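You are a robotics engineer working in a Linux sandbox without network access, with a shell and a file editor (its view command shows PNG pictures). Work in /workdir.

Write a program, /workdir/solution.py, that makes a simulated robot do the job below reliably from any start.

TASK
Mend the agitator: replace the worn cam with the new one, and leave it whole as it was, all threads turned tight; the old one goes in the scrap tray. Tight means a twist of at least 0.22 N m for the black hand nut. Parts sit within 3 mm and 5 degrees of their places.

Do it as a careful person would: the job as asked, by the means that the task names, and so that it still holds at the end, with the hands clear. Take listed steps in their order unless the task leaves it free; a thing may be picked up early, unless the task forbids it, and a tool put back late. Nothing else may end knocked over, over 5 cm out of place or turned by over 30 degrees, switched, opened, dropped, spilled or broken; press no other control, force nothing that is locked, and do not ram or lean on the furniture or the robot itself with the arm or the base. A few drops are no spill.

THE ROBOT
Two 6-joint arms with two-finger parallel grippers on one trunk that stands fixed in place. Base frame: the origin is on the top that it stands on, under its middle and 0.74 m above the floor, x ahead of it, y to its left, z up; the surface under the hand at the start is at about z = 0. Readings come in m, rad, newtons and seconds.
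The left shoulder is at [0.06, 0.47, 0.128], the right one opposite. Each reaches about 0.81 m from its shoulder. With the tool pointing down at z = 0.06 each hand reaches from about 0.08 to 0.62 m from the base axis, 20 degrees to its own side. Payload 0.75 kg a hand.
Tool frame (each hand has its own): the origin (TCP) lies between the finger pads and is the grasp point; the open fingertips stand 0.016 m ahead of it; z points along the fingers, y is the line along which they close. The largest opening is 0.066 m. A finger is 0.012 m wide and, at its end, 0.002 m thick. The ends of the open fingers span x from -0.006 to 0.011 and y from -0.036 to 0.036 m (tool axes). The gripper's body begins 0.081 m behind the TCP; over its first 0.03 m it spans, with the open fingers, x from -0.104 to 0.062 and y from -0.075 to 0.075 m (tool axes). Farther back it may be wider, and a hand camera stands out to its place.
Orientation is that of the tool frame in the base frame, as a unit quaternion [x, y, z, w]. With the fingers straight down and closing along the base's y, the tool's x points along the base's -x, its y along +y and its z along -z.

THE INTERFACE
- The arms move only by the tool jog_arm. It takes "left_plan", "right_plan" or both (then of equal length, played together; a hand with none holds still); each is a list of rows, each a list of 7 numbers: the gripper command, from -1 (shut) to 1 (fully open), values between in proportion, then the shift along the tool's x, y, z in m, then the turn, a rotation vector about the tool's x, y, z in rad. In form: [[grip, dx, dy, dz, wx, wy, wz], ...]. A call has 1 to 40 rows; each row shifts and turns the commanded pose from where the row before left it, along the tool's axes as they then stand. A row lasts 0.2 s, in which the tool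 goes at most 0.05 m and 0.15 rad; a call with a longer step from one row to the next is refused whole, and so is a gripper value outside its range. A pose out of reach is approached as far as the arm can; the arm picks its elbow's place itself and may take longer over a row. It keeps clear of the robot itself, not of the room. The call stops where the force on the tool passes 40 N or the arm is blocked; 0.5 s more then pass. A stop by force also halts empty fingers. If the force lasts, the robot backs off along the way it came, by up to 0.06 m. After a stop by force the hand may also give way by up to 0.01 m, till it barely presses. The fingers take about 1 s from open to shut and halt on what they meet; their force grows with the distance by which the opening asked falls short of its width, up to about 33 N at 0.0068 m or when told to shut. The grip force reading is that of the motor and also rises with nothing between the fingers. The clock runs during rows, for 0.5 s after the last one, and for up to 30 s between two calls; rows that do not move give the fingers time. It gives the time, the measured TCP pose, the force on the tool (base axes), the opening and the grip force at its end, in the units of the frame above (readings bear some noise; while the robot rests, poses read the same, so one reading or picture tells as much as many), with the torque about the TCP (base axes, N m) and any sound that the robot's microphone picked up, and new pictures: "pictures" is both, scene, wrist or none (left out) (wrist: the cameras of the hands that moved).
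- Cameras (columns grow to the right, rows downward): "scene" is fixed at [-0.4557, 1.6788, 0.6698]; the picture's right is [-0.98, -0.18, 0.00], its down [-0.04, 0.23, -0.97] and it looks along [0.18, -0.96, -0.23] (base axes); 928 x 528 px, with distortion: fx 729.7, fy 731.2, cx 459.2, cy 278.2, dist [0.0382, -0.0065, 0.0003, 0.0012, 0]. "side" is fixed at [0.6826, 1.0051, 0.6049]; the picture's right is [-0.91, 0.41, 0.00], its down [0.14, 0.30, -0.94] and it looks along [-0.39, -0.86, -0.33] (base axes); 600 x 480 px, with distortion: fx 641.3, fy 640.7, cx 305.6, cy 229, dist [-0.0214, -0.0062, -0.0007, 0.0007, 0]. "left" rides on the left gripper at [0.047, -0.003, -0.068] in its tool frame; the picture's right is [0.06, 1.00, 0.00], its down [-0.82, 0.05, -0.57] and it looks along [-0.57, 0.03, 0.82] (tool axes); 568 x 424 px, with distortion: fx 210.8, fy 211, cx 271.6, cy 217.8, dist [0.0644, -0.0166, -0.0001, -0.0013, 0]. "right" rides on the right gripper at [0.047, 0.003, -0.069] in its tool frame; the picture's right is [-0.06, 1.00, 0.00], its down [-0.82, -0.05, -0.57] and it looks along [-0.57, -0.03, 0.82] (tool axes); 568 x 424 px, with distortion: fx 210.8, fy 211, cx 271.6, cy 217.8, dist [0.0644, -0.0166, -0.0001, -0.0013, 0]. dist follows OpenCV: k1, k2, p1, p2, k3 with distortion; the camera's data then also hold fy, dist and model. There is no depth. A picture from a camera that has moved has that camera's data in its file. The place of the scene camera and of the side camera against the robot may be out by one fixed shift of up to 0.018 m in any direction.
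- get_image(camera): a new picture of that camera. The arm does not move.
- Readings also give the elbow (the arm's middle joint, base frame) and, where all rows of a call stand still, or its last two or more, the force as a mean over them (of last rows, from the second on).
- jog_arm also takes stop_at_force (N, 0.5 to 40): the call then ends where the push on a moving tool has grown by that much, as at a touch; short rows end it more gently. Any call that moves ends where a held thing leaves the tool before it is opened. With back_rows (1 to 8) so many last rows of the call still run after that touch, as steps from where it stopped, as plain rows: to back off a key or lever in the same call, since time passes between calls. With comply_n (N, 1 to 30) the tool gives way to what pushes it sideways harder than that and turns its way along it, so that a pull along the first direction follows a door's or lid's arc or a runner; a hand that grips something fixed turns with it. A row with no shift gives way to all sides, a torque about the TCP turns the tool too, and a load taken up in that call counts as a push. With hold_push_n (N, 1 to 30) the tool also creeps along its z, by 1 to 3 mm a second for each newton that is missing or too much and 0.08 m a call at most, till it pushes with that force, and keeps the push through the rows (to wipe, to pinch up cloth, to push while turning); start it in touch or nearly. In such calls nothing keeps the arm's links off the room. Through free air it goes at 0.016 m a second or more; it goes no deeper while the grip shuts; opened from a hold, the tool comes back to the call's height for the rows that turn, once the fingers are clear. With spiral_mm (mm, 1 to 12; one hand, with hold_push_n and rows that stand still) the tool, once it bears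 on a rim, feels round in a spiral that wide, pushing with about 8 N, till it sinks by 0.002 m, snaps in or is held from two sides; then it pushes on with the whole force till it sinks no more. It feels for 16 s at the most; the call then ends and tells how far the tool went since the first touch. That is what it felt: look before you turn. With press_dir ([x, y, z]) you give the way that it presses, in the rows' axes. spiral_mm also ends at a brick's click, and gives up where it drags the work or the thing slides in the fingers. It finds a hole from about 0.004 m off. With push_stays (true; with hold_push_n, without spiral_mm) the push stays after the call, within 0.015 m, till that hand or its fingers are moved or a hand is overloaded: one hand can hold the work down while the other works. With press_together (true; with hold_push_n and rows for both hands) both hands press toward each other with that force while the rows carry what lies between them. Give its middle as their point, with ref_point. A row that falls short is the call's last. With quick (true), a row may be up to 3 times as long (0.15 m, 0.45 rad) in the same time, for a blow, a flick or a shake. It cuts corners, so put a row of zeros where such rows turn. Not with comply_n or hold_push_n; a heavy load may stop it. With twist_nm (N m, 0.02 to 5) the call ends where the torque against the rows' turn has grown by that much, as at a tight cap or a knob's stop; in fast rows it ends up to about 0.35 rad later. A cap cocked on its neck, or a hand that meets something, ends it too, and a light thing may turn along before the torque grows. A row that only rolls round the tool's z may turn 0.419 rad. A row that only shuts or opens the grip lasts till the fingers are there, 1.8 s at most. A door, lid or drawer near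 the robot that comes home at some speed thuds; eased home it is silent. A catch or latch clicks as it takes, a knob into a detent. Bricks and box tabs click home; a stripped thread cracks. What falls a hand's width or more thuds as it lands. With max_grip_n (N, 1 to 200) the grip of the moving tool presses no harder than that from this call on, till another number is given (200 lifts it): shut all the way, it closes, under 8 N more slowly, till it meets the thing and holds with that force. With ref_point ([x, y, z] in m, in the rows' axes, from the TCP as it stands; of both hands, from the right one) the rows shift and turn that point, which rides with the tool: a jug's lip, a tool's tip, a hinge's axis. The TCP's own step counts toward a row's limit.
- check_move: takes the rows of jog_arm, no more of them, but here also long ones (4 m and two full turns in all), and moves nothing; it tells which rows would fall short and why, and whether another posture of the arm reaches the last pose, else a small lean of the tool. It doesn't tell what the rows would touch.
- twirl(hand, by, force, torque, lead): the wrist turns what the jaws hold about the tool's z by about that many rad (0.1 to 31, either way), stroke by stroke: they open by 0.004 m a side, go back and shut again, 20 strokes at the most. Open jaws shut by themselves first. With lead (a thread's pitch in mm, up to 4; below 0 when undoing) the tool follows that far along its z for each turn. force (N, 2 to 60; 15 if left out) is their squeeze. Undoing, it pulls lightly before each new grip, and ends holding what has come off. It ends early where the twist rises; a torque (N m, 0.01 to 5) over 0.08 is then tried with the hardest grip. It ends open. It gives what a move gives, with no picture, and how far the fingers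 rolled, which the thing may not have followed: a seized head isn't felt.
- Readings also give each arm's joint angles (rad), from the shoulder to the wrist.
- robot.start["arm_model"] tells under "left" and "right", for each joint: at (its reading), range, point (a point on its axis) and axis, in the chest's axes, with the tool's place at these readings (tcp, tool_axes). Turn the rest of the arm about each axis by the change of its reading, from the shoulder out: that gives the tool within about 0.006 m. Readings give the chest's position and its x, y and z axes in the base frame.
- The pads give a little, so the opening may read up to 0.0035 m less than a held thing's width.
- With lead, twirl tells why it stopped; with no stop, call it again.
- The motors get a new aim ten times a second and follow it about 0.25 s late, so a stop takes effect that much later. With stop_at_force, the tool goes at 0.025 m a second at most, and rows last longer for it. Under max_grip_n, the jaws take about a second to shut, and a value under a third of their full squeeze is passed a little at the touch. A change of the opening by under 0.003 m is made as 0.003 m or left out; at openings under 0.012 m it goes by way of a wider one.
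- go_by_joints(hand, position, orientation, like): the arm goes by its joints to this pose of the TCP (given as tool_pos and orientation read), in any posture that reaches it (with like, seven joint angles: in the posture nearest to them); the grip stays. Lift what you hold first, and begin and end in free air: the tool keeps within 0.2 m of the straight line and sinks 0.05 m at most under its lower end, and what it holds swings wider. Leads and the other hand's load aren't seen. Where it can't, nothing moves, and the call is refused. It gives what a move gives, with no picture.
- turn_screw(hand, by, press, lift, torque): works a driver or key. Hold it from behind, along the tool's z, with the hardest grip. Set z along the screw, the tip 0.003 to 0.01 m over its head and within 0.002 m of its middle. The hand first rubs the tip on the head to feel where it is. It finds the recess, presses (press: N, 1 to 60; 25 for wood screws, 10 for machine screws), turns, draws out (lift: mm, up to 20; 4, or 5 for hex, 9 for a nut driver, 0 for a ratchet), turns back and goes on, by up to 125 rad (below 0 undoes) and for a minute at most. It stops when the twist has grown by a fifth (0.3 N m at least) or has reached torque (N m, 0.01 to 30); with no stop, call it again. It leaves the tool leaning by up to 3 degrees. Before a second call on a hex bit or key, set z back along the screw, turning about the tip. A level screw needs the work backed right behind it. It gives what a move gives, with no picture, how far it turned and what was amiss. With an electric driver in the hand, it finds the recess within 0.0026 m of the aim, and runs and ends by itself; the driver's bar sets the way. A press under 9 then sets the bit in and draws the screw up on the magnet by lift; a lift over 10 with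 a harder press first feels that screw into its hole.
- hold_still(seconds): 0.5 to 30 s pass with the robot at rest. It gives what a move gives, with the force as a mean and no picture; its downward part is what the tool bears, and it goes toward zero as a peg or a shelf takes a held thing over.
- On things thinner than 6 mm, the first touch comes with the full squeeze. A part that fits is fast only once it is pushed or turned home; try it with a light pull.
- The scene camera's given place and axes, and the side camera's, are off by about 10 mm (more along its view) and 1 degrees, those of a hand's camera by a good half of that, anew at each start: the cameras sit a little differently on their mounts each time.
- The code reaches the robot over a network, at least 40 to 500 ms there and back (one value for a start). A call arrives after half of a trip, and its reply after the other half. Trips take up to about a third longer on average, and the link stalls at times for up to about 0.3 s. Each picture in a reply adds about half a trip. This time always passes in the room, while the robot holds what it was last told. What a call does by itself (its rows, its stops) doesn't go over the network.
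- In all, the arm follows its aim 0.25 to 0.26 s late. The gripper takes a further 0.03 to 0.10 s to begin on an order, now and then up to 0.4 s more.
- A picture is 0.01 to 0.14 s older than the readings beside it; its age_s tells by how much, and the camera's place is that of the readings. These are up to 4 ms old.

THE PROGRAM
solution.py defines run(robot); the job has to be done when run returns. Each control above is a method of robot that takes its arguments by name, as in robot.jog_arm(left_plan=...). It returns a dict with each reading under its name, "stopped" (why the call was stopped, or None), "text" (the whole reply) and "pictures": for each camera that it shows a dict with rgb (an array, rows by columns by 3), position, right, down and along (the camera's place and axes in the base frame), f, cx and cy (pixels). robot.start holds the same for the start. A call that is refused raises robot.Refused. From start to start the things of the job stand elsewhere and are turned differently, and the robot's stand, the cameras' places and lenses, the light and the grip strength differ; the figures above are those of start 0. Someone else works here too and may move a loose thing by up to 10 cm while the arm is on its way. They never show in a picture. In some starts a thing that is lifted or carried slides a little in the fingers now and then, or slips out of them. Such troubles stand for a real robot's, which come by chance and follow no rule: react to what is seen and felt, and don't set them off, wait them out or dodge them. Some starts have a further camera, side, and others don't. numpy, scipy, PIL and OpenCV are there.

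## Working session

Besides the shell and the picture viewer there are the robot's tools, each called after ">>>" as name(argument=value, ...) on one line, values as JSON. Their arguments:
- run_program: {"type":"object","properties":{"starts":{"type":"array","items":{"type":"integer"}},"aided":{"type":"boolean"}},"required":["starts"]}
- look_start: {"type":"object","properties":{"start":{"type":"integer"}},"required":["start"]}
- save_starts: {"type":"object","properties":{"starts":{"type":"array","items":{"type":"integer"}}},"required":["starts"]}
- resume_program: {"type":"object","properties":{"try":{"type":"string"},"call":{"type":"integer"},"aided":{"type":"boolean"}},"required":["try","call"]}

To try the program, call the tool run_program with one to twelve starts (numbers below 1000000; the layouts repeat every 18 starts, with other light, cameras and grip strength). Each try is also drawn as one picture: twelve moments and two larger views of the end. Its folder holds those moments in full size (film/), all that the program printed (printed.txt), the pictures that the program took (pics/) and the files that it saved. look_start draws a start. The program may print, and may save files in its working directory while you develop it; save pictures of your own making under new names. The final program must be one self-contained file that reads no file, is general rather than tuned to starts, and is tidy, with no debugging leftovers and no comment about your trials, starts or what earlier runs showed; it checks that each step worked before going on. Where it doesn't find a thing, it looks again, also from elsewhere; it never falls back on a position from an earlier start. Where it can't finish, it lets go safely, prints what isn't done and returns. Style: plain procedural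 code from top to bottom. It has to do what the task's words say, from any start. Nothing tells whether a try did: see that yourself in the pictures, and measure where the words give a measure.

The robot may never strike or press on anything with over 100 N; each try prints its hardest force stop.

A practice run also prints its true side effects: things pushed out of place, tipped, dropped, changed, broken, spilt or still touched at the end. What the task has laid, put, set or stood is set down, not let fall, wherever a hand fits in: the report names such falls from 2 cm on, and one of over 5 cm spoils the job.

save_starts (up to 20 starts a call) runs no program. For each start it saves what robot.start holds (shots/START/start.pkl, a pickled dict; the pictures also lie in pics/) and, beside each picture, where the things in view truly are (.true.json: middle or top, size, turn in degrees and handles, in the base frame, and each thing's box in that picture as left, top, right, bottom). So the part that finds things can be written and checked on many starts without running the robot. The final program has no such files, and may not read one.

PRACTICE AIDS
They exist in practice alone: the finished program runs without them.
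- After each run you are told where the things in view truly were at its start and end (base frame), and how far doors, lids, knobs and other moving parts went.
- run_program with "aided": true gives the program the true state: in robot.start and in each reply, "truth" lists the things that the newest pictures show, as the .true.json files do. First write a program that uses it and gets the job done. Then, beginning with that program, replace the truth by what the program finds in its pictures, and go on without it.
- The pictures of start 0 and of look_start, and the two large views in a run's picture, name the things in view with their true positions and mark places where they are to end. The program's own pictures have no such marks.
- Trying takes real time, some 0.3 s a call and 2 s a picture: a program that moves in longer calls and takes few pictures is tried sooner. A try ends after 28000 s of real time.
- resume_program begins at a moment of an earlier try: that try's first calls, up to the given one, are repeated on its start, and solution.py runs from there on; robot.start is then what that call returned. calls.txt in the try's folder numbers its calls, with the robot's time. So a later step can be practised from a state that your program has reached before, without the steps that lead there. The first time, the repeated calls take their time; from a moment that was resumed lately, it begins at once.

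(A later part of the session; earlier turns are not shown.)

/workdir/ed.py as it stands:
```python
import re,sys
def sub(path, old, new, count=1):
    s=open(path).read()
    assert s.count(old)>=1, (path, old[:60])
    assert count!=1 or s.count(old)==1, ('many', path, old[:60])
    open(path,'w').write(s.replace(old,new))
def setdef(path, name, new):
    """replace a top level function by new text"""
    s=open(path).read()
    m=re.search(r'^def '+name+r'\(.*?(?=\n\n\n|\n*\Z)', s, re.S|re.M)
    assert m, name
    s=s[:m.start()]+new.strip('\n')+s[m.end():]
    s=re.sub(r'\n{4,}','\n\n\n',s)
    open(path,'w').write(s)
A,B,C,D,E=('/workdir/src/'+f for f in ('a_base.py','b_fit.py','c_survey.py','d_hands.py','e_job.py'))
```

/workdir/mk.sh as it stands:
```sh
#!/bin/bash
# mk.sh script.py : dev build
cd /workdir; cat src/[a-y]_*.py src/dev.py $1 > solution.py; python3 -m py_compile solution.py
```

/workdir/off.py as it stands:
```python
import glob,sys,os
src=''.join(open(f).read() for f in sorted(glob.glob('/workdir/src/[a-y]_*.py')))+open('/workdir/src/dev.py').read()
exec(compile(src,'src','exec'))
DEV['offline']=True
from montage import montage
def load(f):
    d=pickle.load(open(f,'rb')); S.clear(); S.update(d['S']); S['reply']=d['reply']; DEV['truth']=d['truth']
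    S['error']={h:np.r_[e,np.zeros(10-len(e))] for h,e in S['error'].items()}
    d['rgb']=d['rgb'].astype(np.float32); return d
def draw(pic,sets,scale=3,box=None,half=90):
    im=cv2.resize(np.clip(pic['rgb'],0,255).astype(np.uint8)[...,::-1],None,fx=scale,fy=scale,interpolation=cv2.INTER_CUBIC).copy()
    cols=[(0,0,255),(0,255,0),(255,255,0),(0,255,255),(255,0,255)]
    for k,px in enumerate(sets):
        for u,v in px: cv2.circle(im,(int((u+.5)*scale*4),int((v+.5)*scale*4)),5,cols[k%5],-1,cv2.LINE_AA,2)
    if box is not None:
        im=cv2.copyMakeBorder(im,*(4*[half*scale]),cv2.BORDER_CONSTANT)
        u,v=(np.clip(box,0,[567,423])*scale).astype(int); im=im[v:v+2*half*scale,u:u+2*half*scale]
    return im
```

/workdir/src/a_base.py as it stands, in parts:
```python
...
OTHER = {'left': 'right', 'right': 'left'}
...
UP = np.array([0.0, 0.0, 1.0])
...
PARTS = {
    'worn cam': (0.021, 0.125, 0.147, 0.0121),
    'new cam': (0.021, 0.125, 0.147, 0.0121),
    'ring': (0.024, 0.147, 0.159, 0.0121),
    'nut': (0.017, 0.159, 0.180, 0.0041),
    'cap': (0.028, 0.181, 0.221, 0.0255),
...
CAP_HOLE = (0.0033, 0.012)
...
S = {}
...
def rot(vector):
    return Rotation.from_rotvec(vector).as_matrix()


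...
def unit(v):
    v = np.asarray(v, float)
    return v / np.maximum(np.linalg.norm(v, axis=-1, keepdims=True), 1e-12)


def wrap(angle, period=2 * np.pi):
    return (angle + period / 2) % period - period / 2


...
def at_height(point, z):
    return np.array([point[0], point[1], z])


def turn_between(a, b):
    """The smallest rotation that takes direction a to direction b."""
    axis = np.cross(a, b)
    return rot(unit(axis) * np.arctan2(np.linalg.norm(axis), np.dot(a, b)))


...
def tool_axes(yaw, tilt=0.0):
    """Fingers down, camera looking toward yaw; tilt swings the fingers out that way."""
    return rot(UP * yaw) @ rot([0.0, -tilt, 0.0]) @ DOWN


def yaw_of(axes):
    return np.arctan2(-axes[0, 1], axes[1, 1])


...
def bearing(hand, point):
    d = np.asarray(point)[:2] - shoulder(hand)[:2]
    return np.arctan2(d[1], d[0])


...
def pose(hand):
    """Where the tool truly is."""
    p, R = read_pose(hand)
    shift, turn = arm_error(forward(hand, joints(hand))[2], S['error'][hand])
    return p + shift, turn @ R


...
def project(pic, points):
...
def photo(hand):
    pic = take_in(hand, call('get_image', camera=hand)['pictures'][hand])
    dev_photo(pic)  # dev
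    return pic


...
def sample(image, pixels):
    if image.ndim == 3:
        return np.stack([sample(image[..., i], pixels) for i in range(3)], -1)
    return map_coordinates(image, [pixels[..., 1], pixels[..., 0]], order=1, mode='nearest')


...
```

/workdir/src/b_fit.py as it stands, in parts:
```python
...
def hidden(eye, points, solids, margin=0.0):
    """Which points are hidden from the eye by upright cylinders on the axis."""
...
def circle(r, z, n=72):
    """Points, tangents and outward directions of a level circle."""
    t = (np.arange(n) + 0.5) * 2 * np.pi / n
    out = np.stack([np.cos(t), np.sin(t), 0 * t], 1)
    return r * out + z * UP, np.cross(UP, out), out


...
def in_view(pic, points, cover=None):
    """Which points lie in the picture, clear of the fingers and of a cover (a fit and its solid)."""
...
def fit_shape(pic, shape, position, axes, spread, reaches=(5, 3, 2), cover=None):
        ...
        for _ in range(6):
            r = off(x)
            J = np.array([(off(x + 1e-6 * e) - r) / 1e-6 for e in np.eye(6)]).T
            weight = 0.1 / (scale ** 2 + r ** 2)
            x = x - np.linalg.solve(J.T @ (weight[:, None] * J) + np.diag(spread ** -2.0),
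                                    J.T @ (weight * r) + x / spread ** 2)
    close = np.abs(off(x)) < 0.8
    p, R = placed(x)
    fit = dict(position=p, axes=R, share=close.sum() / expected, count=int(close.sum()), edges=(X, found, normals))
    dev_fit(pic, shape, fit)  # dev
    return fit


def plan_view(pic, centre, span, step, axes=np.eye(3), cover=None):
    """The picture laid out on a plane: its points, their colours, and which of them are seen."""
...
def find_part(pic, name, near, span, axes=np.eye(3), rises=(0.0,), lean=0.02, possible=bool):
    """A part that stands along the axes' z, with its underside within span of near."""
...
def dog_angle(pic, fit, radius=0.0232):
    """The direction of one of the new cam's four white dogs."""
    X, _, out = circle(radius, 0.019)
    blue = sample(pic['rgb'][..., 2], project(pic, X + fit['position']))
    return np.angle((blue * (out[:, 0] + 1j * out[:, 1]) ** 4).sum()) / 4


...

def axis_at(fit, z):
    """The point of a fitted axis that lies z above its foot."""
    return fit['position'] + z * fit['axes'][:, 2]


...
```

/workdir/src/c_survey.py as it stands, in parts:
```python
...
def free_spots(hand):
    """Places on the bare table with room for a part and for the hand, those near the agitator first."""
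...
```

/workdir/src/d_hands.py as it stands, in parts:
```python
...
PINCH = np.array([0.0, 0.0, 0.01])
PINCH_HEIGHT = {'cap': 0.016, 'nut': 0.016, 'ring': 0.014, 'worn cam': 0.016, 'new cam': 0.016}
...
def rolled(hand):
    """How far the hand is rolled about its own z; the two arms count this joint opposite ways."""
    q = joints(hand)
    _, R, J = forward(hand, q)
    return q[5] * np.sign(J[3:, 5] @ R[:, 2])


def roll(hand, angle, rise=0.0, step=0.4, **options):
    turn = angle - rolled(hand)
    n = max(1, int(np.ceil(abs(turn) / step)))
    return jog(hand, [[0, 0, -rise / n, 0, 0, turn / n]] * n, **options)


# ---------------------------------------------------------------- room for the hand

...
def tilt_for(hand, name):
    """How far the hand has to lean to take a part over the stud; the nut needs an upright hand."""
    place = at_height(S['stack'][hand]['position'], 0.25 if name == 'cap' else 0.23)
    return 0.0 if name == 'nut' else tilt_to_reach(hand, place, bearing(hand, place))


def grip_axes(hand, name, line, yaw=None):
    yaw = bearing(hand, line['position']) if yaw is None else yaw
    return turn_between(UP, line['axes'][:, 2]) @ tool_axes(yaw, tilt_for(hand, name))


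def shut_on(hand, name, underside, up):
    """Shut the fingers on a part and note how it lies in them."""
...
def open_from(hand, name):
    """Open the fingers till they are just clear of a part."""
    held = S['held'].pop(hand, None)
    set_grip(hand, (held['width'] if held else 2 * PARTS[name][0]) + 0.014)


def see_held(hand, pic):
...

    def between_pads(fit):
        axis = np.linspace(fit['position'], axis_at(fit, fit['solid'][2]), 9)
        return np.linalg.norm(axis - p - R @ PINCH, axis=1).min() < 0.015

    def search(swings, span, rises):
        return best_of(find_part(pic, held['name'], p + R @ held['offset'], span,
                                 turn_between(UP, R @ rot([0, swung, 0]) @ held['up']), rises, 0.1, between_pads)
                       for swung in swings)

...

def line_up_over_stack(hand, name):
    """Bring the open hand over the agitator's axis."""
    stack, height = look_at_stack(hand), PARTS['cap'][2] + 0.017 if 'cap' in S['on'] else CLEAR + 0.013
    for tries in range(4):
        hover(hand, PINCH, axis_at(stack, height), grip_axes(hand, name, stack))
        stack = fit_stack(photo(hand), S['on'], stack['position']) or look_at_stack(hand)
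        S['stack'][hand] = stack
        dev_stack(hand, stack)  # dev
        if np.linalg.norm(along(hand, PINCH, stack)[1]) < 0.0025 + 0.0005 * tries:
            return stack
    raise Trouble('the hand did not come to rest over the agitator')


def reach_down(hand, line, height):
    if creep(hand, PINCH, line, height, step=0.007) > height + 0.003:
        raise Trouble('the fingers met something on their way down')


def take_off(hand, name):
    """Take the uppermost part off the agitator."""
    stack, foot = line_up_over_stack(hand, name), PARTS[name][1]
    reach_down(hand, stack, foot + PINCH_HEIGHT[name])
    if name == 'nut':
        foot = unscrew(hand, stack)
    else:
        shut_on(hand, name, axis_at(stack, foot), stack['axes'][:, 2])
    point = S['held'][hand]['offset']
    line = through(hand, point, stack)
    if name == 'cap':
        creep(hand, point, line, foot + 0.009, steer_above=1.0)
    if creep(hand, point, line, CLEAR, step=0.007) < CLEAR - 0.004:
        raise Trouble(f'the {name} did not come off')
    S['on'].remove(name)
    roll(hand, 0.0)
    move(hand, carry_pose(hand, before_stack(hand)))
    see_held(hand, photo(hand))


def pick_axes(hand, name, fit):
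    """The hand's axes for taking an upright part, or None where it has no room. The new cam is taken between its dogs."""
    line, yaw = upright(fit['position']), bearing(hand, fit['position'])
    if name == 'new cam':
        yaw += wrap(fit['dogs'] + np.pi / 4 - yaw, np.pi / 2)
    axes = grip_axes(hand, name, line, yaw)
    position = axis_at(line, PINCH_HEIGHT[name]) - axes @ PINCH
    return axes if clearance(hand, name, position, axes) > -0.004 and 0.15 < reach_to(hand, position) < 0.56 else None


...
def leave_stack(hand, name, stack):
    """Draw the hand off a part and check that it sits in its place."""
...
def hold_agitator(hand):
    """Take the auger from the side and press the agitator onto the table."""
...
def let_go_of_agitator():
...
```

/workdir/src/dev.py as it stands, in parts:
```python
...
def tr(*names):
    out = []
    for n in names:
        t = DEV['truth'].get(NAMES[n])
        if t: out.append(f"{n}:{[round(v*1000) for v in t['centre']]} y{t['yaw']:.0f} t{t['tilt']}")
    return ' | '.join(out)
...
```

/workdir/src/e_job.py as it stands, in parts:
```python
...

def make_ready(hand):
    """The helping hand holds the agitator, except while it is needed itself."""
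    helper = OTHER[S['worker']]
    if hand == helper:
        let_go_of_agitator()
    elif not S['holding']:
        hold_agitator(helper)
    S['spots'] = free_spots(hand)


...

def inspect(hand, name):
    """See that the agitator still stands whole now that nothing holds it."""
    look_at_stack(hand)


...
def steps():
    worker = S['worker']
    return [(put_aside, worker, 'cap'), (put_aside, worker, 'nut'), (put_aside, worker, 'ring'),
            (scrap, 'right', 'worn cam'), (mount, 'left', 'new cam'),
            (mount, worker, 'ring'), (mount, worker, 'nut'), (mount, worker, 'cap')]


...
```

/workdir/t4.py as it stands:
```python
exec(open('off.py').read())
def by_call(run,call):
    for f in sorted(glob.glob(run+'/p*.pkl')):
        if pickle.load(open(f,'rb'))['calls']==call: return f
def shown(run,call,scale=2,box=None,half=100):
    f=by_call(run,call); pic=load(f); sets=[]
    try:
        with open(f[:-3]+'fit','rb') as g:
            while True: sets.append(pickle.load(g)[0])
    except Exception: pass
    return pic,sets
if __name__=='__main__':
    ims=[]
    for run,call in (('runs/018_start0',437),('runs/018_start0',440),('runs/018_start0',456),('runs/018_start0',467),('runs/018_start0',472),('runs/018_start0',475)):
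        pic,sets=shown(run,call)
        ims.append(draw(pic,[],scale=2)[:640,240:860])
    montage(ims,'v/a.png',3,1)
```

View /workdir/v/a.png

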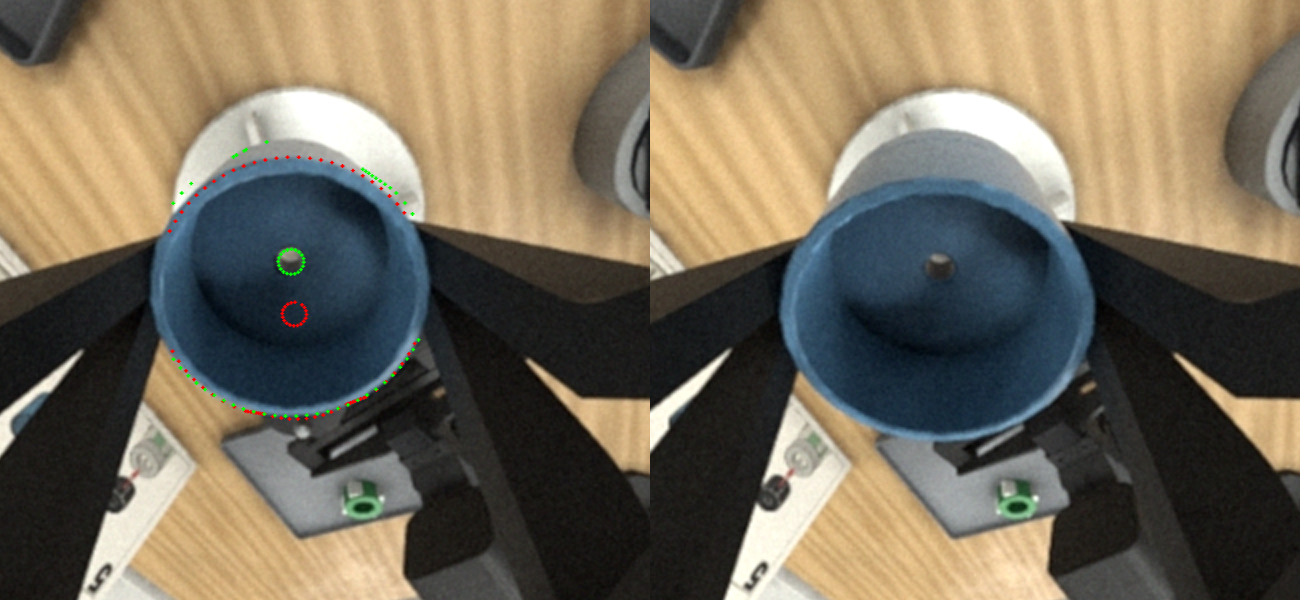

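```bash
cd /workdir && python3 - <<'EOF'
exec(open('/workdir/ed.py').read())
setdef(B,'upside_down','''
def hole_contrast(pic, fit, z):
    """How much the middle of the cap differs in colour from its surroundings, at a height on its axis."""
    hole, around = (np.log(sample(pic['rgb'], project(pic, circle(r, z, 16)[0] @ fit['axes'].T + fit['position'])) + 10)
                    for r in (0.0015, 0.008))
    return np.linalg.norm(hole - np.median(around, 0), axis=1).mean()


def upside_down(pic, name, fit):
    """The cap then shows its hole on top, and the new cam's dogs slant the other way; the rest are alike both ways up."""
    if name == 'cap':
        note('   cap tell', hole_contrast(pic, fit, fit['solid'][2]))  # dev
        return hole_contrast(pic, fit, fit['solid'][2]) > 0.7
    return name == 'new cam' and wrap(dog_angle(pic, fit, 0.025) - dog_angle(pic, fit, 0.0222), np.pi / 2) < 0
''')
EOF
cat > t24.py <<'EOF'
exec(open('t4.py').read().split("if __name__")[0])
note=lambda *a: None
out=[]
for f in sorted(glob.glob('runs/02[356]_start*/p*.pkl')):
    d=pickle.load(open(f,'rb')); h=d['hand']
    if d['S']['held'].get(h,{}).get('name')!='cap': continue
    pic=load(f); held=S['held'][h]; p,R=pic['tool']
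    fit=find_part(pic,'cap',p+R@held['offset'],.012,turn_between(UP,R@held['up']),(-.006,0,.006),.1)
    if fit: out.append((hole_contrast(pic,fit,.012),hole_contrast(pic,fit,.04),fit['share'],f))
out.sort(); print(len(out))
for o in out[:8]: print('%.2f %.2f %.2f %s'%o)
print(np.percentile([o[1] for o in out],[50,90,100]))
pic=load('runs/025_start69/p015.pkl'); h=pic['hand']; held=S['held'][h]; p,R=pic['tool']
for sw in (-45,-15):
    f=find_part(pic,'cap',p+R@held['offset'],.025,turn_between(UP,R@rot([0,np.radians(sw),0])@held['up']),(-.016,-.008,0,.008),.1); print(hole_contrast(pic,f,.012))
EOF
OMP_NUM_THREADS=1 python3 t24.py
```

```text
126
0.38 0.27 0.88 runs/026_start80/p069.pkl
0.40 0.32 0.87 runs/025_start59/p082.pkl
0.42 0.17 0.73 runs/026_start84/p070.pkl
0.42 0.17 0.80 runs/025_start66/p015.pkl
0.43 0.33 0.86 runs/026_start70/p071.pkl
0.44 0.17 0.67 runs/026_start80/p015.pkl
0.45 0.24 0.72 runs/025_start65/p015.pkl
0.45 0.12 0.80 runs/026_start84/p015.pkl
[0.25 0.66 0.9 ]
0.34629506
0.8365766
```

```bash
cd /workdir && python3 - <<'EOF'
exec(open('/workdir/ed.py').read())
setdef(B,'hole_contrast','')
setdef(B,'upside_down','''
def upside_down(pic, name, fit):
    """The cap then shows its hole on top, and the new cam's dogs slant the other way; the rest are alike both ways up."""
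    if name == 'cap':
        hole, around = (np.log(sample(pic['rgb'], project(pic, circle(r, 0.0, 16)[0] + axis_at(fit, fit['solid'][2]))) + 10)
                        for r in (0.0015, 0.008))
        note('   cap tell', np.linalg.norm(hole.mean(0) - np.median(around, 0)))  # dev
        return np.linalg.norm(hole.mean(0) - np.median(around, 0)) > 0.7
    return name == 'new cam' and wrap(dog_angle(pic, fit, 0.025) - dog_angle(pic, fit, 0.0222), np.pi / 2) < 0
''')
sub(B,"count=int(close.sum()), edges=(X, found, normals))","count=int(close.sum()), matched=X[close],\n               edges=(X, found, normals))")
EOF
sed -i "s/hole_contrast(pic,fit,.012),hole_contrast(pic,fit,.04)/(np.hypot(*fit['matched'].T[:2])<.005).sum(),0/; s/hole_contrast(pic,f,.012)/(np.hypot(*f['matched'].T[:2])<.005).sum()/" t24.py; OMP_NUM_THREADS=1 python3 t24.py
```

```text
126
1.00 0.00 0.60 runs/025_start63/p015.pkl
2.00 0.00 0.60 runs/023_start22/p015.pkl
3.00 0.00 0.73 runs/026_start84/p070.pkl
3.00 0.00 0.75 runs/026_start69/p078.pkl
3.00 0.00 0.77 runs/025_start54/p064.pkl
3.00 0.00 0.78 runs/025_start55/p067.pkl
4.00 0.00 0.59 runs/026_start69/p015.pkl
4.00 0.00 0.63 runs/023_start26/p066.pkl
[0. 0. 0.]
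11
20
```

```bash
cd /workdir && python3 - <<'EOF'
exec(open('/workdir/ed.py').read())
sub(B,"count=int(close.sum()), matched=X[close],\n               edges=(X, found, normals))","count=int(close.sum()), edges=(X, found, normals))")
setdef(B,'upside_down','''
def hole_contrast(pic, fit, z):
    """How much a small spot stands out from its surroundings at a height on a fitted axis."""
    colours = np.log(plan_view(pic, axis_at(fit, z), 0.01, 0.0025, fit['axes'])[1] + 10)
    return np.linalg.norm(colours - cv2.medianBlur(colours, 5), axis=2)[3:6, 3:6].max()


def upside_down(pic, name, fit):
    """The cap then shows its hole on top, and the new cam's dogs slant the other way; the rest are alike both ways up."""
    if name == 'cap':
        note('   cap tell', hole_contrast(pic, fit, fit['solid'][2]), hole_contrast(pic, fit, CAP_HOLE[1]))  # dev
        return hole_contrast(pic, fit, fit['solid'][2]) > max(0.5, hole_contrast(pic, fit, CAP_HOLE[1]))
    return name == 'new cam' and wrap(dog_angle(pic, fit, 0.025) - dog_angle(pic, fit, 0.0222), np.pi / 2) < 0
''')
EOF
cat > t24.py <<'EOF'
exec(open('t4.py').read().split("if __name__")[0])
note=lambda *a: None
out=[];tab=[]
for f in sorted(glob.glob('runs/02[356]_start*/p*.pkl')):
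    d=pickle.load(open(f,'rb')); h=d['hand']
    if d['S']['held'].get(h,{}).get('name')=='cap':
        pic=load(f); held=S['held'][h]; p,R=pic['tool']
        fit=find_part(pic,'cap',p+R@held['offset'],.012,turn_between(UP,R@held['up']),(-.006,0,.006),.1)
        if fit: out.append((hole_contrast(pic,fit,.012),hole_contrast(pic,fit,.04),fit['share'],f))
    elif 'cap' in d['S']['place'] and 'cap' not in d['S']['on'] and not d['S']['held'] and len(d['S']['on'])==3 and np.linalg.norm((d['tool'][0]-d['S']['place']['cap'])[:2])<.08 and d['tool'][0][2]>.2:
        pic=load(f); fit=find_part(pic,'cap',S['place']['cap'],.03)
        if fit: tab.append((hole_contrast(pic,fit,.012),hole_contrast(pic,fit,.04),np.linalg.norm((pic['eye']-fit['position'])[:2])))
out.sort(); print(len(out))
for o in out[:6]: print('%.2f %.2f %.2f %s'%o)
print(np.percentile([o[1] for o in out],[50,90,100]))
tab=np.array(tab); print(len(tab),np.percentile(tab[tab[:,2]>.08],[0,10,50,90,100],axis=0), (tab[:,1]>np.maximum(.5,tab[:,0])).sum())
pic=load('runs/025_start69/p015.pkl'); h=pic['hand']; held=S['held'][h]; p,R=pic['tool']
for sw in (-45,-15):
    f=find_part(pic,'cap',p+R@held['offset'],.025,turn_between(UP,R@rot([0,np.radians(sw),0])@held['up']),(-.016,-.008,0,.008),.1); print(hole_contrast(pic,f,.012))
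EOF
OMP_NUM_THREADS=1 python3 t24.py
```

```text
126
0.46 0.39 0.73 runs/025_start62/p015.pkl
0.54 0.24 0.72 runs/025_start62/p067.pkl
0.57 0.57 0.60 runs/025_start63/p015.pkl
0.57 0.22 0.64 runs/023_start26/p015.pkl
0.58 0.34 0.78 runs/023_start28/p065.pkl
0.60 0.23 0.63 runs/023_start26/p066.pkl
[0.38 0.67 0.92]
46 [[0.65 0.03 0.08]
 [0.77 0.05 0.08]
 [0.99 0.07 0.1 ]
 [2.23 0.15 0.12]
 [2.87 0.21 0.12]] 0
0.18641719
1.3455374
```

```bash
cd /workdir && python3 - <<'EOF'
exec(open('/workdir/ed.py').read())
sub(D,'''    def between_pads(fit):
        axis = np.linspace(fit['position'], axis_at(fit, fit['solid'][2]), 9)
        return np.linalg.norm(axis - p - R @ PINCH, axis=1).min() < 0.015
''','''    def possible(fit):
        axis = np.linspace(fit['position'], axis_at(fit, fit['solid'][2]), 9)
        return (np.linalg.norm(axis - p - R @ PINCH, axis=1).min() < 0.015
                and (held['name'] != 'cap' or hole_contrast(pic, fit, CAP_HOLE[1]) > 0.3))
''')
sub(D,"rises, 0.1, between_pads)","rises, 0.1, possible)")
sub(B,'''def axis_at(fit, z):''','''def vane_angle(pic, stack):
    """The direction of one of the foot's four vanes, whose upper edges show as bright ridges."""
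    score = 0
    for r, z in np.linspace((0.044, 0.043), (0.08, 0.029), 10):
        X, across, _ = circle(r, z, 360)
        left, ridge, right = (np.log(sample(pic['rgb'], project(pic, stack['position'] + X + s * across)).mean(1) + 10)
                              for s in (-0.004, 0.0, 0.004))
        free = ~hidden(pic['eye'] - stack['position'], X, [(0.031, 0.05, 0.15, 0)]) & in_view(pic, stack['position'] + X)
        score = score + free * np.clip(ridge - (left + right) / 4 - np.maximum(left, right) / 2, -0.1, 0.2)
    score = sum(np.roll(score.reshape(4, 90).sum(0), k) for k in range(-2, 3))
    note('   vane', score.max())  # dev
    return np.radians(np.argmax(score) + 0.5)


def seated_dog_angle(pic, stack):
    """The direction of one of the new cam's dogs on the agitator, from where they hide its green side."""
    X, _, out = circle(PARTS['new cam'][0], 0.0, 360)
    near = out @ unit(at_height(pic['eye'] - stack['position'], 0.0)) > np.cos(np.pi / 4)
    red, green, _ = sample(pic['rgb'], project(pic, X[near] + axis_at(stack, PARTS['new cam'][1] + 0.012))).T
    return np.angle((np.log((red + 10) / (green + 10)) * (out[near, 0] + 1j * out[near, 1]) ** 4).sum()) / 4


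def axis_at(fit, z):''')
EOF
cat > t21.py <<'EOF'
exec(open('off.py').read())
note=lambda *a: None
data=pickle.load(open('yaws.pkl','rb'))
e=np.array([(np.degrees(wrap(vane_angle(pic,fit)-np.radians(by+45),np.pi/2)),np.degrees(wrap(seated_dog_angle(pic,fit)-np.radians(cy),np.pi/2)),pic['hand']=='left',np.degrees(wrap(np.radians(cy)-np.arctan2(*(pic['eye']-fit['position'])[1::-1]),np.pi/2))) for f,pic,fit,by,cy,w in data])
print(e[:,:2].mean(0),e[:,:2].std(0),np.abs(e[:,:2]).max(0)); r=e[:,1]-e[:,0]; print(r.mean(),r.std(),np.abs(r).max())
o=np.argsort(e[:,3]); print(' '.join('%d:%.1f'%(a,b) for a,b in zip(e[o,3],r[o])))
EOF
python3 t21.py
```

```text
[-0.14 -0.66] [0.82 1.66] [1.5  4.09]
-0.5113881540859229 1.2788244109033953 3.59474684923967
-44:-2.7 -16:-1.4 -13:-0.8 -12:-0.8 -12:-1.1 -10:-1.2 -8:-0.6 -6:0.7 -6:2.2 -6:0.2 -6:1.6 -5:-0.7 -5:0.8 -4:1.8 0:2.7 0:0.2 1:0.2 1:1.3 25:1.0 26:0.3 26:0.2 27:0.0 30:-0.5 30:-0.5 31:-2.3 31:0.0 32:-1.8 32:-0.9 32:-0.8 33:0.3 33:1.0 33:-0.0 33:-0.6 33:1.3 34:0.0 34:-0.5 35:-0.3 35:1.9 35:-0.8 35:0.7 35:-1.7 35:0.0 35:-1.5 35:-0.5 36:2.3 36:-1.5 36:-0.6 36:-2.4 36:-1.8 36:-1.3 36:-1.7 36:0.4 37:0.3 37:-1.3 37:-1.8 38:0.8 38:-1.4 38:-1.1 39:-0.9 39:-1.3 39:-1.4 39:-1.7 40:-2.1 40:0.0 40:-2.0 40:-1.1 40:-1.6 41:-1.8 41:-0.0 42:-0.5 42:-2.0 42:-3.6 43:-2.7
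```

```bash
cd /workdir && python3 - <<'EOF'
exec(open('/workdir/ed.py').read())
setdef(D,'grip_axes','''
def grip_axes(line, yaw, tilt):
    return turn_between(UP, line['axes'][:, 2]) @ tool_axes(yaw, tilt)
''')
sub(D,"def line_up_over_stack(hand, name):","def line_up_over_stack(hand, tilt):")
sub(D,"grip_axes(hand, name, stack))","grip_axes(stack, bearing(hand, stack['position']), tilt))")
sub(D,"stack, foot = line_up_over_stack(hand, name), PARTS[name][1]","stack, foot = line_up_over_stack(hand, tilt_for(hand, name)), PARTS[name][1]")
sub(D,"axes = grip_axes(hand, name, line, yaw)","axes = grip_axes(line, yaw, tilt_for(hand, name))")
sub(D,'''# ---------------------------------------------------------------- room for the hand''','''def roll_to_yaw(hand, yaw):
    for _ in range(2):
        roll(hand, rolled(hand) - wrap(yaw - yaw_of(pose(hand)[1])), step=0.2)


# ---------------------------------------------------------------- room for the hand''')
setdef(E,'make_ready','''
def make_ready(hand, name):
    """The helping hand holds the agitator, except while the cam is changed."""
    helper = OTHER[S['worker']]
    if hand == helper:
        let_go_of_agitator()
    elif not S['holding'] and name != 'new cam':
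        hold_agitator(helper)
    S['spots'] = free_spots(hand)
''')
sub(E,"make_ready(hand)\n","make_ready(hand, name)\n",3)
sub(E,'''def inspect(hand, name):''','''def align(hand, name):
    """Turn the seated cam till its dogs stand midway between the vanes, as the worn ones did."""
    for tries in range(4):
        stack, pic = line_up_over_stack(hand, 0.0), photo(hand)
        dogs, yaw = seated_dog_angle(pic, stack), yaw_of(pose(hand)[1])
        amiss = wrap(vane_angle(pic, stack) + np.pi / 4 - dogs, np.pi / 2)
        note('align', np.degrees(amiss), tr(name, 'base', 'auger'))  # dev
        if abs(amiss) < 0.03 + 0.015 * tries:
            return
        yaw += wrap(dogs + np.pi / 4 + amiss / 2 - yaw, np.pi / 2) - amiss / 2
        roll_to_yaw(hand, yaw)
        reach_down(hand, stack, PARTS[name][1] + PINCH_HEIGHT[name])
        shut_on(hand, name, axis_at(stack, PARTS[name][1]), stack['axes'][:, 2])
        roll_to_yaw(hand, yaw_of(pose(hand)[1]) + amiss)
        open_from(hand, name)
        leave_stack(hand, name, stack)
    print(f'The {name} sits in its place, but may not be turned as the worn one was.')


def inspect(hand, name):''')
sub(E,"(scrap, 'right', 'worn cam'), (mount, 'left', 'new cam'),","(scrap, 'right', 'worn cam'), (mount, 'left', 'new cam'), (align, worker, 'new cam'),")
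EOF
grep -n "grip_axes\|line_up_over_stack\|make_ready" src/*.py; ./mk.sh none.py
```

```text
src/d_hands.py:145:def grip_axes(line, yaw, tilt):
src/d_hands.py:213:def line_up_over_stack(hand, tilt):
src/d_hands.py:217:        hover(hand, PINCH, axis_at(stack, height), grip_axes(stack, bearing(hand, stack['position']), tilt))
src/d_hands.py:233:    stack, foot = line_up_over_stack(hand, tilt_for(hand, name)), PARTS[name][1]
src/d_hands.py:256:    axes = grip_axes(line, yaw, tilt_for(hand, name))
src/e_job.py:3:def make_ready(hand, name):
src/e_job.py:23:        make_ready(hand, name)
src/e_job.py:30:    make_ready(hand, name)
src/e_job.py:40:    make_ready(hand, name)
src/e_job.py:49:        stack, pic = line_up_over_stack(hand, 0.0), photo(hand)
```

```bash
cd /workdir && cat > jumps.py <<'EOF'
import glob,pickle,sys,numpy as np
N={'agitator base':'base','worn cam':'worn cam','new cam':'new cam','thrust ring':'ring','black hand nut':'nut','blue softener cap':'cap','scrap tray':'scrap','spares tray':'spares','agitator leaflet':'leaflet'}
for run in sorted(glob.glob(sys.argv[1])):
    last={}
    for f in sorted(glob.glob(run+'/p*.pkl')):
        d=pickle.load(open(f,'rb')); S=d['S']; held=[h['name'] for h in S['held'].values()]
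        for k,n in N.items():
            if k not in d['truth']: continue
            c=np.array(d['truth'][k]['centre']); free=n not in held and n not in S.get('on',[])
            if n in last and free and last[n][1] and np.linalg.norm(c-last[n][0])>.012 and last[n][0][2]<.1 and c[2]<.1+(n in('leaflet',))*.1: print(run[5:],d['calls'],n,last[n][0],c)
            last[n]=(c,free)
EOF
python3 jumps.py 'runs/02[356]_start*'
```

```text
025_start62 370 nut [ 0.136 -0.258  0.011] [ 0.041 -0.269  0.011]
025_start71 308 ring [0.099 0.212 0.006] [0.129 0.268 0.006]
026_start59 330 new cam [0.083 0.222 0.011] [0.13  0.122 0.02 ]
026_start59 359 new cam [0.13  0.122 0.02 ] [0.073 0.164 0.011]
026_start70 480 cap [0.074 0.17  0.02 ] [0.031 0.248 0.02 ]
026_start78 327 cap [0.124 0.135 0.02 ] [0.094 0.09  0.02 ]
```

>>> run_program(starts=[85,88,89,90,92,93,94,95,97,100,101,104], aided=true)

```text
start 85: the program crashed; ended at 72 s after 58 calls; force stops 0; side effects: agitator auger is still touched; agitator cup is still touched; picture: runs/027_start85/film.png
truly, at the start (base frame, m): agitator base middle [0.26, 0.025, 0.096], turned -89.0 degrees; agitator auger middle [0.26, 0.025, 0.09], turned -89.0 degrees; new cam middle [0.245, 0.335, 0.016], turned -90.0 degrees; thrust ring middle [0.26, 0.025, 0.153], turned -89.0 degrees; black hand nut middle [0.26, 0.025, 0.169], turned -89.0 degrees; blue softener cap middle [0.26, 0.025, 0.201], turned -89.0 degrees; worn cam middle [0.26, 0.025, 0.136], turned -89.0 degrees; scrap tray top [0.245, -0.17, 0.005], turned -110.0 degrees; agitator leaflet middle [0.485, 0.007, 0.133], turned -88.0 degrees; spares tray middle [0.265, 0.29, 0.007], turned -90.0 degrees; scrap tray middle [0.245, -0.17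, 0.015], turned -110.0 degrees
truly, at the end (base frame, m): agitator base middle [0.262, 0.031, 0.096], turned -87.0 degrees; agitator auger middle [0.262, 0.031, 0.09], turned -87.0 degrees; new cam middle [0.245, 0.335, 0.016], turned -90.0 degrees; thrust ring middle [0.262, 0.031, 0.153], turned -87.0 degrees; black hand nut middle [0.262, 0.031, 0.169], turned -87.0 degrees; blue softener cap middle [0.231, 0.101, 0.224], turned -88.0 degrees; worn cam middle [0.262, 0.031, 0.136], turned -87.0 degrees; scrap tray top [0.245, -0.17, 0.005], turned -110.0 degrees; agitator leaflet middle [0.485, 0.007, 0.133], turned -88.0 degrees; scrap tray middle [0.245, -0.17, 0.015], turned -110.0 degrees; spares tray middle [0.265, 0.29, 0.007], turned -90.0 degrees
module>
  File "solution.py", line 1789, in run
    work()
    ~~~~^^
  File "solution.py", line 1767, in work
    attempt(step, hand, name)
    ~~~~~~~^^^^^^^^^^^^^^^^^^
  File "solution.py", line 1736, in attempt
    step(hand, name)
    ~~~~^^^^^^^^^^^^
  File "solution.py", line 1651, in put_aside
    take_off(hand, name)
    ~~~~~~~~^^^^^^^^^^^^
  File "solution.py", line 1291, in take_off
    see_held(hand, photo(hand))
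    ~~~~~~~~^^^^^^^^^^^^^^^^^^^
  File "solution.py", line 1224, in see_held
    fit, before = search([0.0], 0.012, (-0.006, 0.0, 0.006)), held['up']
                  ~~~~~~^^^^^^^^^^^^^^^^^^^^^^^^^^^^^^^^^^^^
  File "solution.py", line 1219, in search
    return best_of(find_part(pic, held['name'], p + R @ held['offset'], span,
                             turn_between(UP, R @ rot([0, swung, 0]) @ held['up']), rises, 0.1, possible)
                   for swung in swings)
  File "solution.py", line 678, in best_of
    return max(filter(None, fits), key=lambda fit: fit['share'] * fit['count'], default=None)
  File "solution.py", line 1219, in <genexpr>
    return best_of(find_part(pic, held['name'], p + R @ held['offset'], span,
                   ~~~~~~~~~^^^^^^^^^^^^^^^^^^^^^^^^^^^^^^^^^^^^^^^^^^^^^^^^^
                             turn_between(UP, R @ rot([0, swung, 0]) @ held['up']), rises, 0.1, possible)
                             ^^^^^^^^^^^^^^^^^^^^^^^^^^^^^^^^^^^^^^^^^^^^^^^^^^^^^^^^^^^^^^^^^^^^^^^^^^^^
  File "solution.py", line 688, in find_part
    return best_of(fit for fit in fits if fit and possible(fit))
  File "solution.py", line 678, in best_of
    return max(filter(None, fits), key=lambda fit: fit['share'] * fit['count'], default=None)
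  File "solution.py", line 688, in <genexpr>
    return best_of(fit for fit in fits if fit and possible(fit))
                                                  ~~~~~~~~^^^^^
  File "solution.py", line 1216, in possible
    and (held['name'] != 'cap' or hole_contrast(pic, fit, CAP_HOLE[1]) > 0.3))
                                  ~~~~~~~~~~~~~^^^^^^^^^^^^^^^^^^^^^^^
  File "solution.py", line 728, in hole_contrast
    return np.linalg.norm(colours - cv2.medianBlur(colours, 5), axis=2)[3:6, 3:6].max()
                                    ~~~~~~~~~~~~~~^^^^^^^^^^^^
cv2.error: OpenCV(4.12.0) /io/opencv/modules/imgproc/src/median_blur.simd.hpp:887: error: (-210:Unsupported format or combination of formats)  in function 'medianBlur'

start 88: the program crashed; ended at 78 s after 58 calls; force stops 0; side effects: agitator auger is still touched; agitator cup is still touched; picture: runs/027_start88/film.png
truly, at the start (base frame, m): agitator base middle [0.207, 0.004, 0.096], turned -108.0 degrees; agitator auger middle [0.207, 0.004, 0.09], turned -108.0 degrees; new cam middle [0.195, 0.285, 0.016], turned -90.0 degrees; thrust ring middle [0.207, 0.004, 0.153], turned -108.0 degrees; black hand nut middle [0.207, 0.004, 0.169], turned -108.0 degrees; blue softener cap middle [0.207, 0.004, 0.201], turned -108.0 degrees; worn cam middle [0.207, 0.004, 0.136], turned -108.0 degrees; scrap tray top [0.191, -0.283, 0.005], turned -77.0 degrees; agitator leaflet middle [0.442, -0.02, 0.133], turned -90.0 degrees; spares tray middle [0.215, 0.24, 0.007], turned -90.0 degrees; scrap tray middle [0.191, -0.283, 0.015], turned -77.0 degrees
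truly, at the end (base frame, m): agitator base middle [0.208, 0.007, 0.096], turned -108.0 degrees; agitator auger middle [0.208, 0.007, 0.09], turned -108.0 degrees; new cam middle [0.195, 0.285, 0.016], turned -90.0 degrees; thrust ring middle [0.208, 0.007, 0.153], turned -108.0 degrees; black hand nut middle [0.208, 0.007, 0.169], turned -108.0 degrees; blue softener cap middle [0.184, 0.08, 0.219], turned -107.0 degrees; worn cam middle [0.208, 0.007, 0.136], turned -108.0 degrees; scrap tray top [0.191, -0.283, 0.005], turned -77.0 degrees; agitator leaflet middle [0.442, -0.02, 0.133], turned -90.0 degrees; spares tray middle [0.215, 0.24, 0.007], turned -90.0 degrees; scrap tray middle [0.191, -0.283, 0.015], turned -77.0 degrees
module>
  File "solution.py", line 1789, in run
    work()
    ~~~~^^
  File "solution.py", line 1767, in work
    attempt(step, hand, name)
    ~~~~~~~^^^^^^^^^^^^^^^^^^
  File "solution.py", line 1736, in attempt
    step(hand, name)
    ~~~~^^^^^^^^^^^^
  File "solution.py", line 1651, in put_aside
    take_off(hand, name)
    ~~~~~~~~^^^^^^^^^^^^
  File "solution.py", line 1291, in take_off
    see_held(hand, photo(hand))
    ~~~~~~~~^^^^^^^^^^^^^^^^^^^
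  File "solution.py", line 1224, in see_held
    fit, before = search([0.0], 0.012, (-0.006, 0.0, 0.006)), held['up']
                  ~~~~~~^^^^^^^^^^^^^^^^^^^^^^^^^^^^^^^^^^^^
  File "solution.py", line 1219, in search
    return best_of(find_part(pic, held['name'], p + R @ held['offset'], span,
                             turn_between(UP, R @ rot([0, swung, 0]) @ held['up']), rises, 0.1, possible)
                   for swung in swings)
  File "solution.py", line 678, in best_of
    return max(filter(None, fits), key=lambda fit: fit['share'] * fit['count'], default=None)
  File "solution.py", line 1219, in <genexpr>
    return best_of(find_part(pic, held['name'], p + R @ held['offset'], span,
                   ~~~~~~~~~^^^^^^^^^^^^^^^^^^^^^^^^^^^^^^^^^^^^^^^^^^^^^^^^^
                             turn_between(UP, R @ rot([0, swung, 0]) @ held['up']), rises, 0.1, possible)
                             ^^^^^^^^^^^^^^^^^^^^^^^^^^^^^^^^^^^^^^^^^^^^^^^^^^^^^^^^^^^^^^^^^^^^^^^^^^^^
  File "solution.py", line 688, in find_part
    return best_of(fit for fit in fits if fit and possible(fit))
  File "solution.py", line 678, in best_of
    return max(filter(None, fits), key=lambda fit: fit['share'] * fit['count'], default=None)
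  File "solution.py", line 688, in <genexpr>
    return best_of(fit for fit in fits if fit and possible(fit))
                                                  ~~~~~~~~^^^^^
  File "solution.py", line 1216, in possible
    and (held['name'] != 'cap' or hole_contrast(pic, fit, CAP_HOLE[1]) > 0.3))
                                  ~~~~~~~~~~~~~^^^^^^^^^^^^^^^^^^^^^^^
  File "solution.py", line 728, in hole_contrast
    return np.linalg.norm(colours - cv2.medianBlur(colours, 5), axis=2)[3:6, 3:6].max()
                                    ~~~~~~~~~~~~~~^^^^^^^^^^^^
cv2.error: OpenCV(4.12.0) /io/opencv/modules/imgproc/src/median_blur.simd.hpp:887: error: (-210:Unsupported format or combination of formats)  in function 'medianBlur'

start 89: the program crashed; ended at 95 s after 72 calls; force stops 0; side effects: none; picture: runs/027_start89/film.png
truly, at the start (base frame, m): agitator base middle [0.251, 0.017, 0.096], turned -82.0 degrees; agitator auger middle [0.251, 0.017, 0.09], turned -82.0 degrees; new cam middle [0.295, 0.285, 0.016], turned -90.0 degrees; thrust ring middle [0.251, 0.017, 0.153], turned -82.0 degrees; black hand nut middle [0.251, 0.017, 0.169], turned -82.0 degrees; blue softener cap middle [0.251, 0.017, 0.201], turned -82.0 degrees; worn cam middle [0.251, 0.017, 0.136], turned -82.0 degrees; scrap tray top [0.277, -0.258, 0.005], turned -99.0 degrees; scrap tray middle [0.277, -0.258, 0.015], turned -99.0 degrees; spares tray middle [0.315, 0.24, 0.007], turned -90.0 degrees; agitator leaflet middle [0.542, -0.018, 0.133], turned -89.0 degrees
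truly, at the end (base frame, m): agitator base middle [0.252, 0.022, 0.096], turned -82.0 degrees; agitator auger middle [0.252, 0.022, 0.09], turned -82.0 degrees; new cam middle [0.295, 0.285, 0.016], turned -90.0 degrees; thrust ring middle [0.252, 0.022, 0.153], turned -82.0 degrees; black hand nut middle [0.252, 0.022, 0.169], turned -82.0 degrees; blue softener cap middle [0.17, 0.188, 0.02], turned 22.0 degrees; worn cam middle [0.252, 0.022, 0.136], turned -82.0 degrees; scrap tray top [0.277, -0.258, 0.005], turned -99.0 degrees; scrap tray middle [0.277, -0.258, 0.015], turned -99.0 degrees; spares tray middle [0.315, 0.24, 0.007], turned -90.0 degrees; agitator leaflet middle [0.542, -0.018, 0.133], turned -89.0 degrees
Traceback (most recent call last):
  File "solution.py", line 1789, in run
    work()
    ~~~~^^
  File "solution.py", line 1767, in work
    attempt(step, hand, name)
    ~~~~~~~^^^^^^^^^^^^^^^^^^
  File "solution.py", line 1735, in attempt
    recover(hand, name)
    ~~~~~~~^^^^^^^^^^^^
  File "solution.py", line 1725, in recover
    stand_up(hand, name)
    ~~~~~~~~^^^^^^^^^^^^
  File "solution.py", line 1483, in stand_up
    fit = look_for_part(hand, name, find_fallen)
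  File "solution.py", line 1034, in look_for_part
    first = see_part(hand, name, at_height(near, 0.0), 0.16, find)
  File "solution.py", line 1021, in see_part
    fit = find(pic, name, near, span)
  File "solution.py", line 744, in find_fallen
    if fit and fit['axes'][2, 2] > 0.7 and upside_down(pic, name, fit):
                                           ~~~~~~~~~~~^^^^^^^^^^^^^^^^
  File "solution.py", line 734, in upside_down
    note('   cap tell', hole_contrast(pic, fit, fit['solid'][2]), hole_contrast(pic, fit, CAP_HOLE[1]))  # dev
                        ~~~~~~~~~~~~~^^^^^^^^^^^^^^^^^^^^^^^^^^^
  File "solution.py", line 728, in hole_contrast
    return np.linalg.norm(colours - cv2.medianBlur(colours, 5), axis=2)[3:6, 3:6].max()
                                    ~~~~~~~~~~~~~~^^^^^^^^^^^^
cv2.error: OpenCV(4.12.0) /io/opencv/modules/imgproc/src/median_blur.simd.hpp:887: error: (-210:Unsupported format or combination of formats)  in function 'medianBlur'

start 90: the program crashed; ended at 77 s after 60 calls; force stops 0; side effects: agitator auger is still touched; agitator cup is still touched; picture: runs/027_start90/film.png
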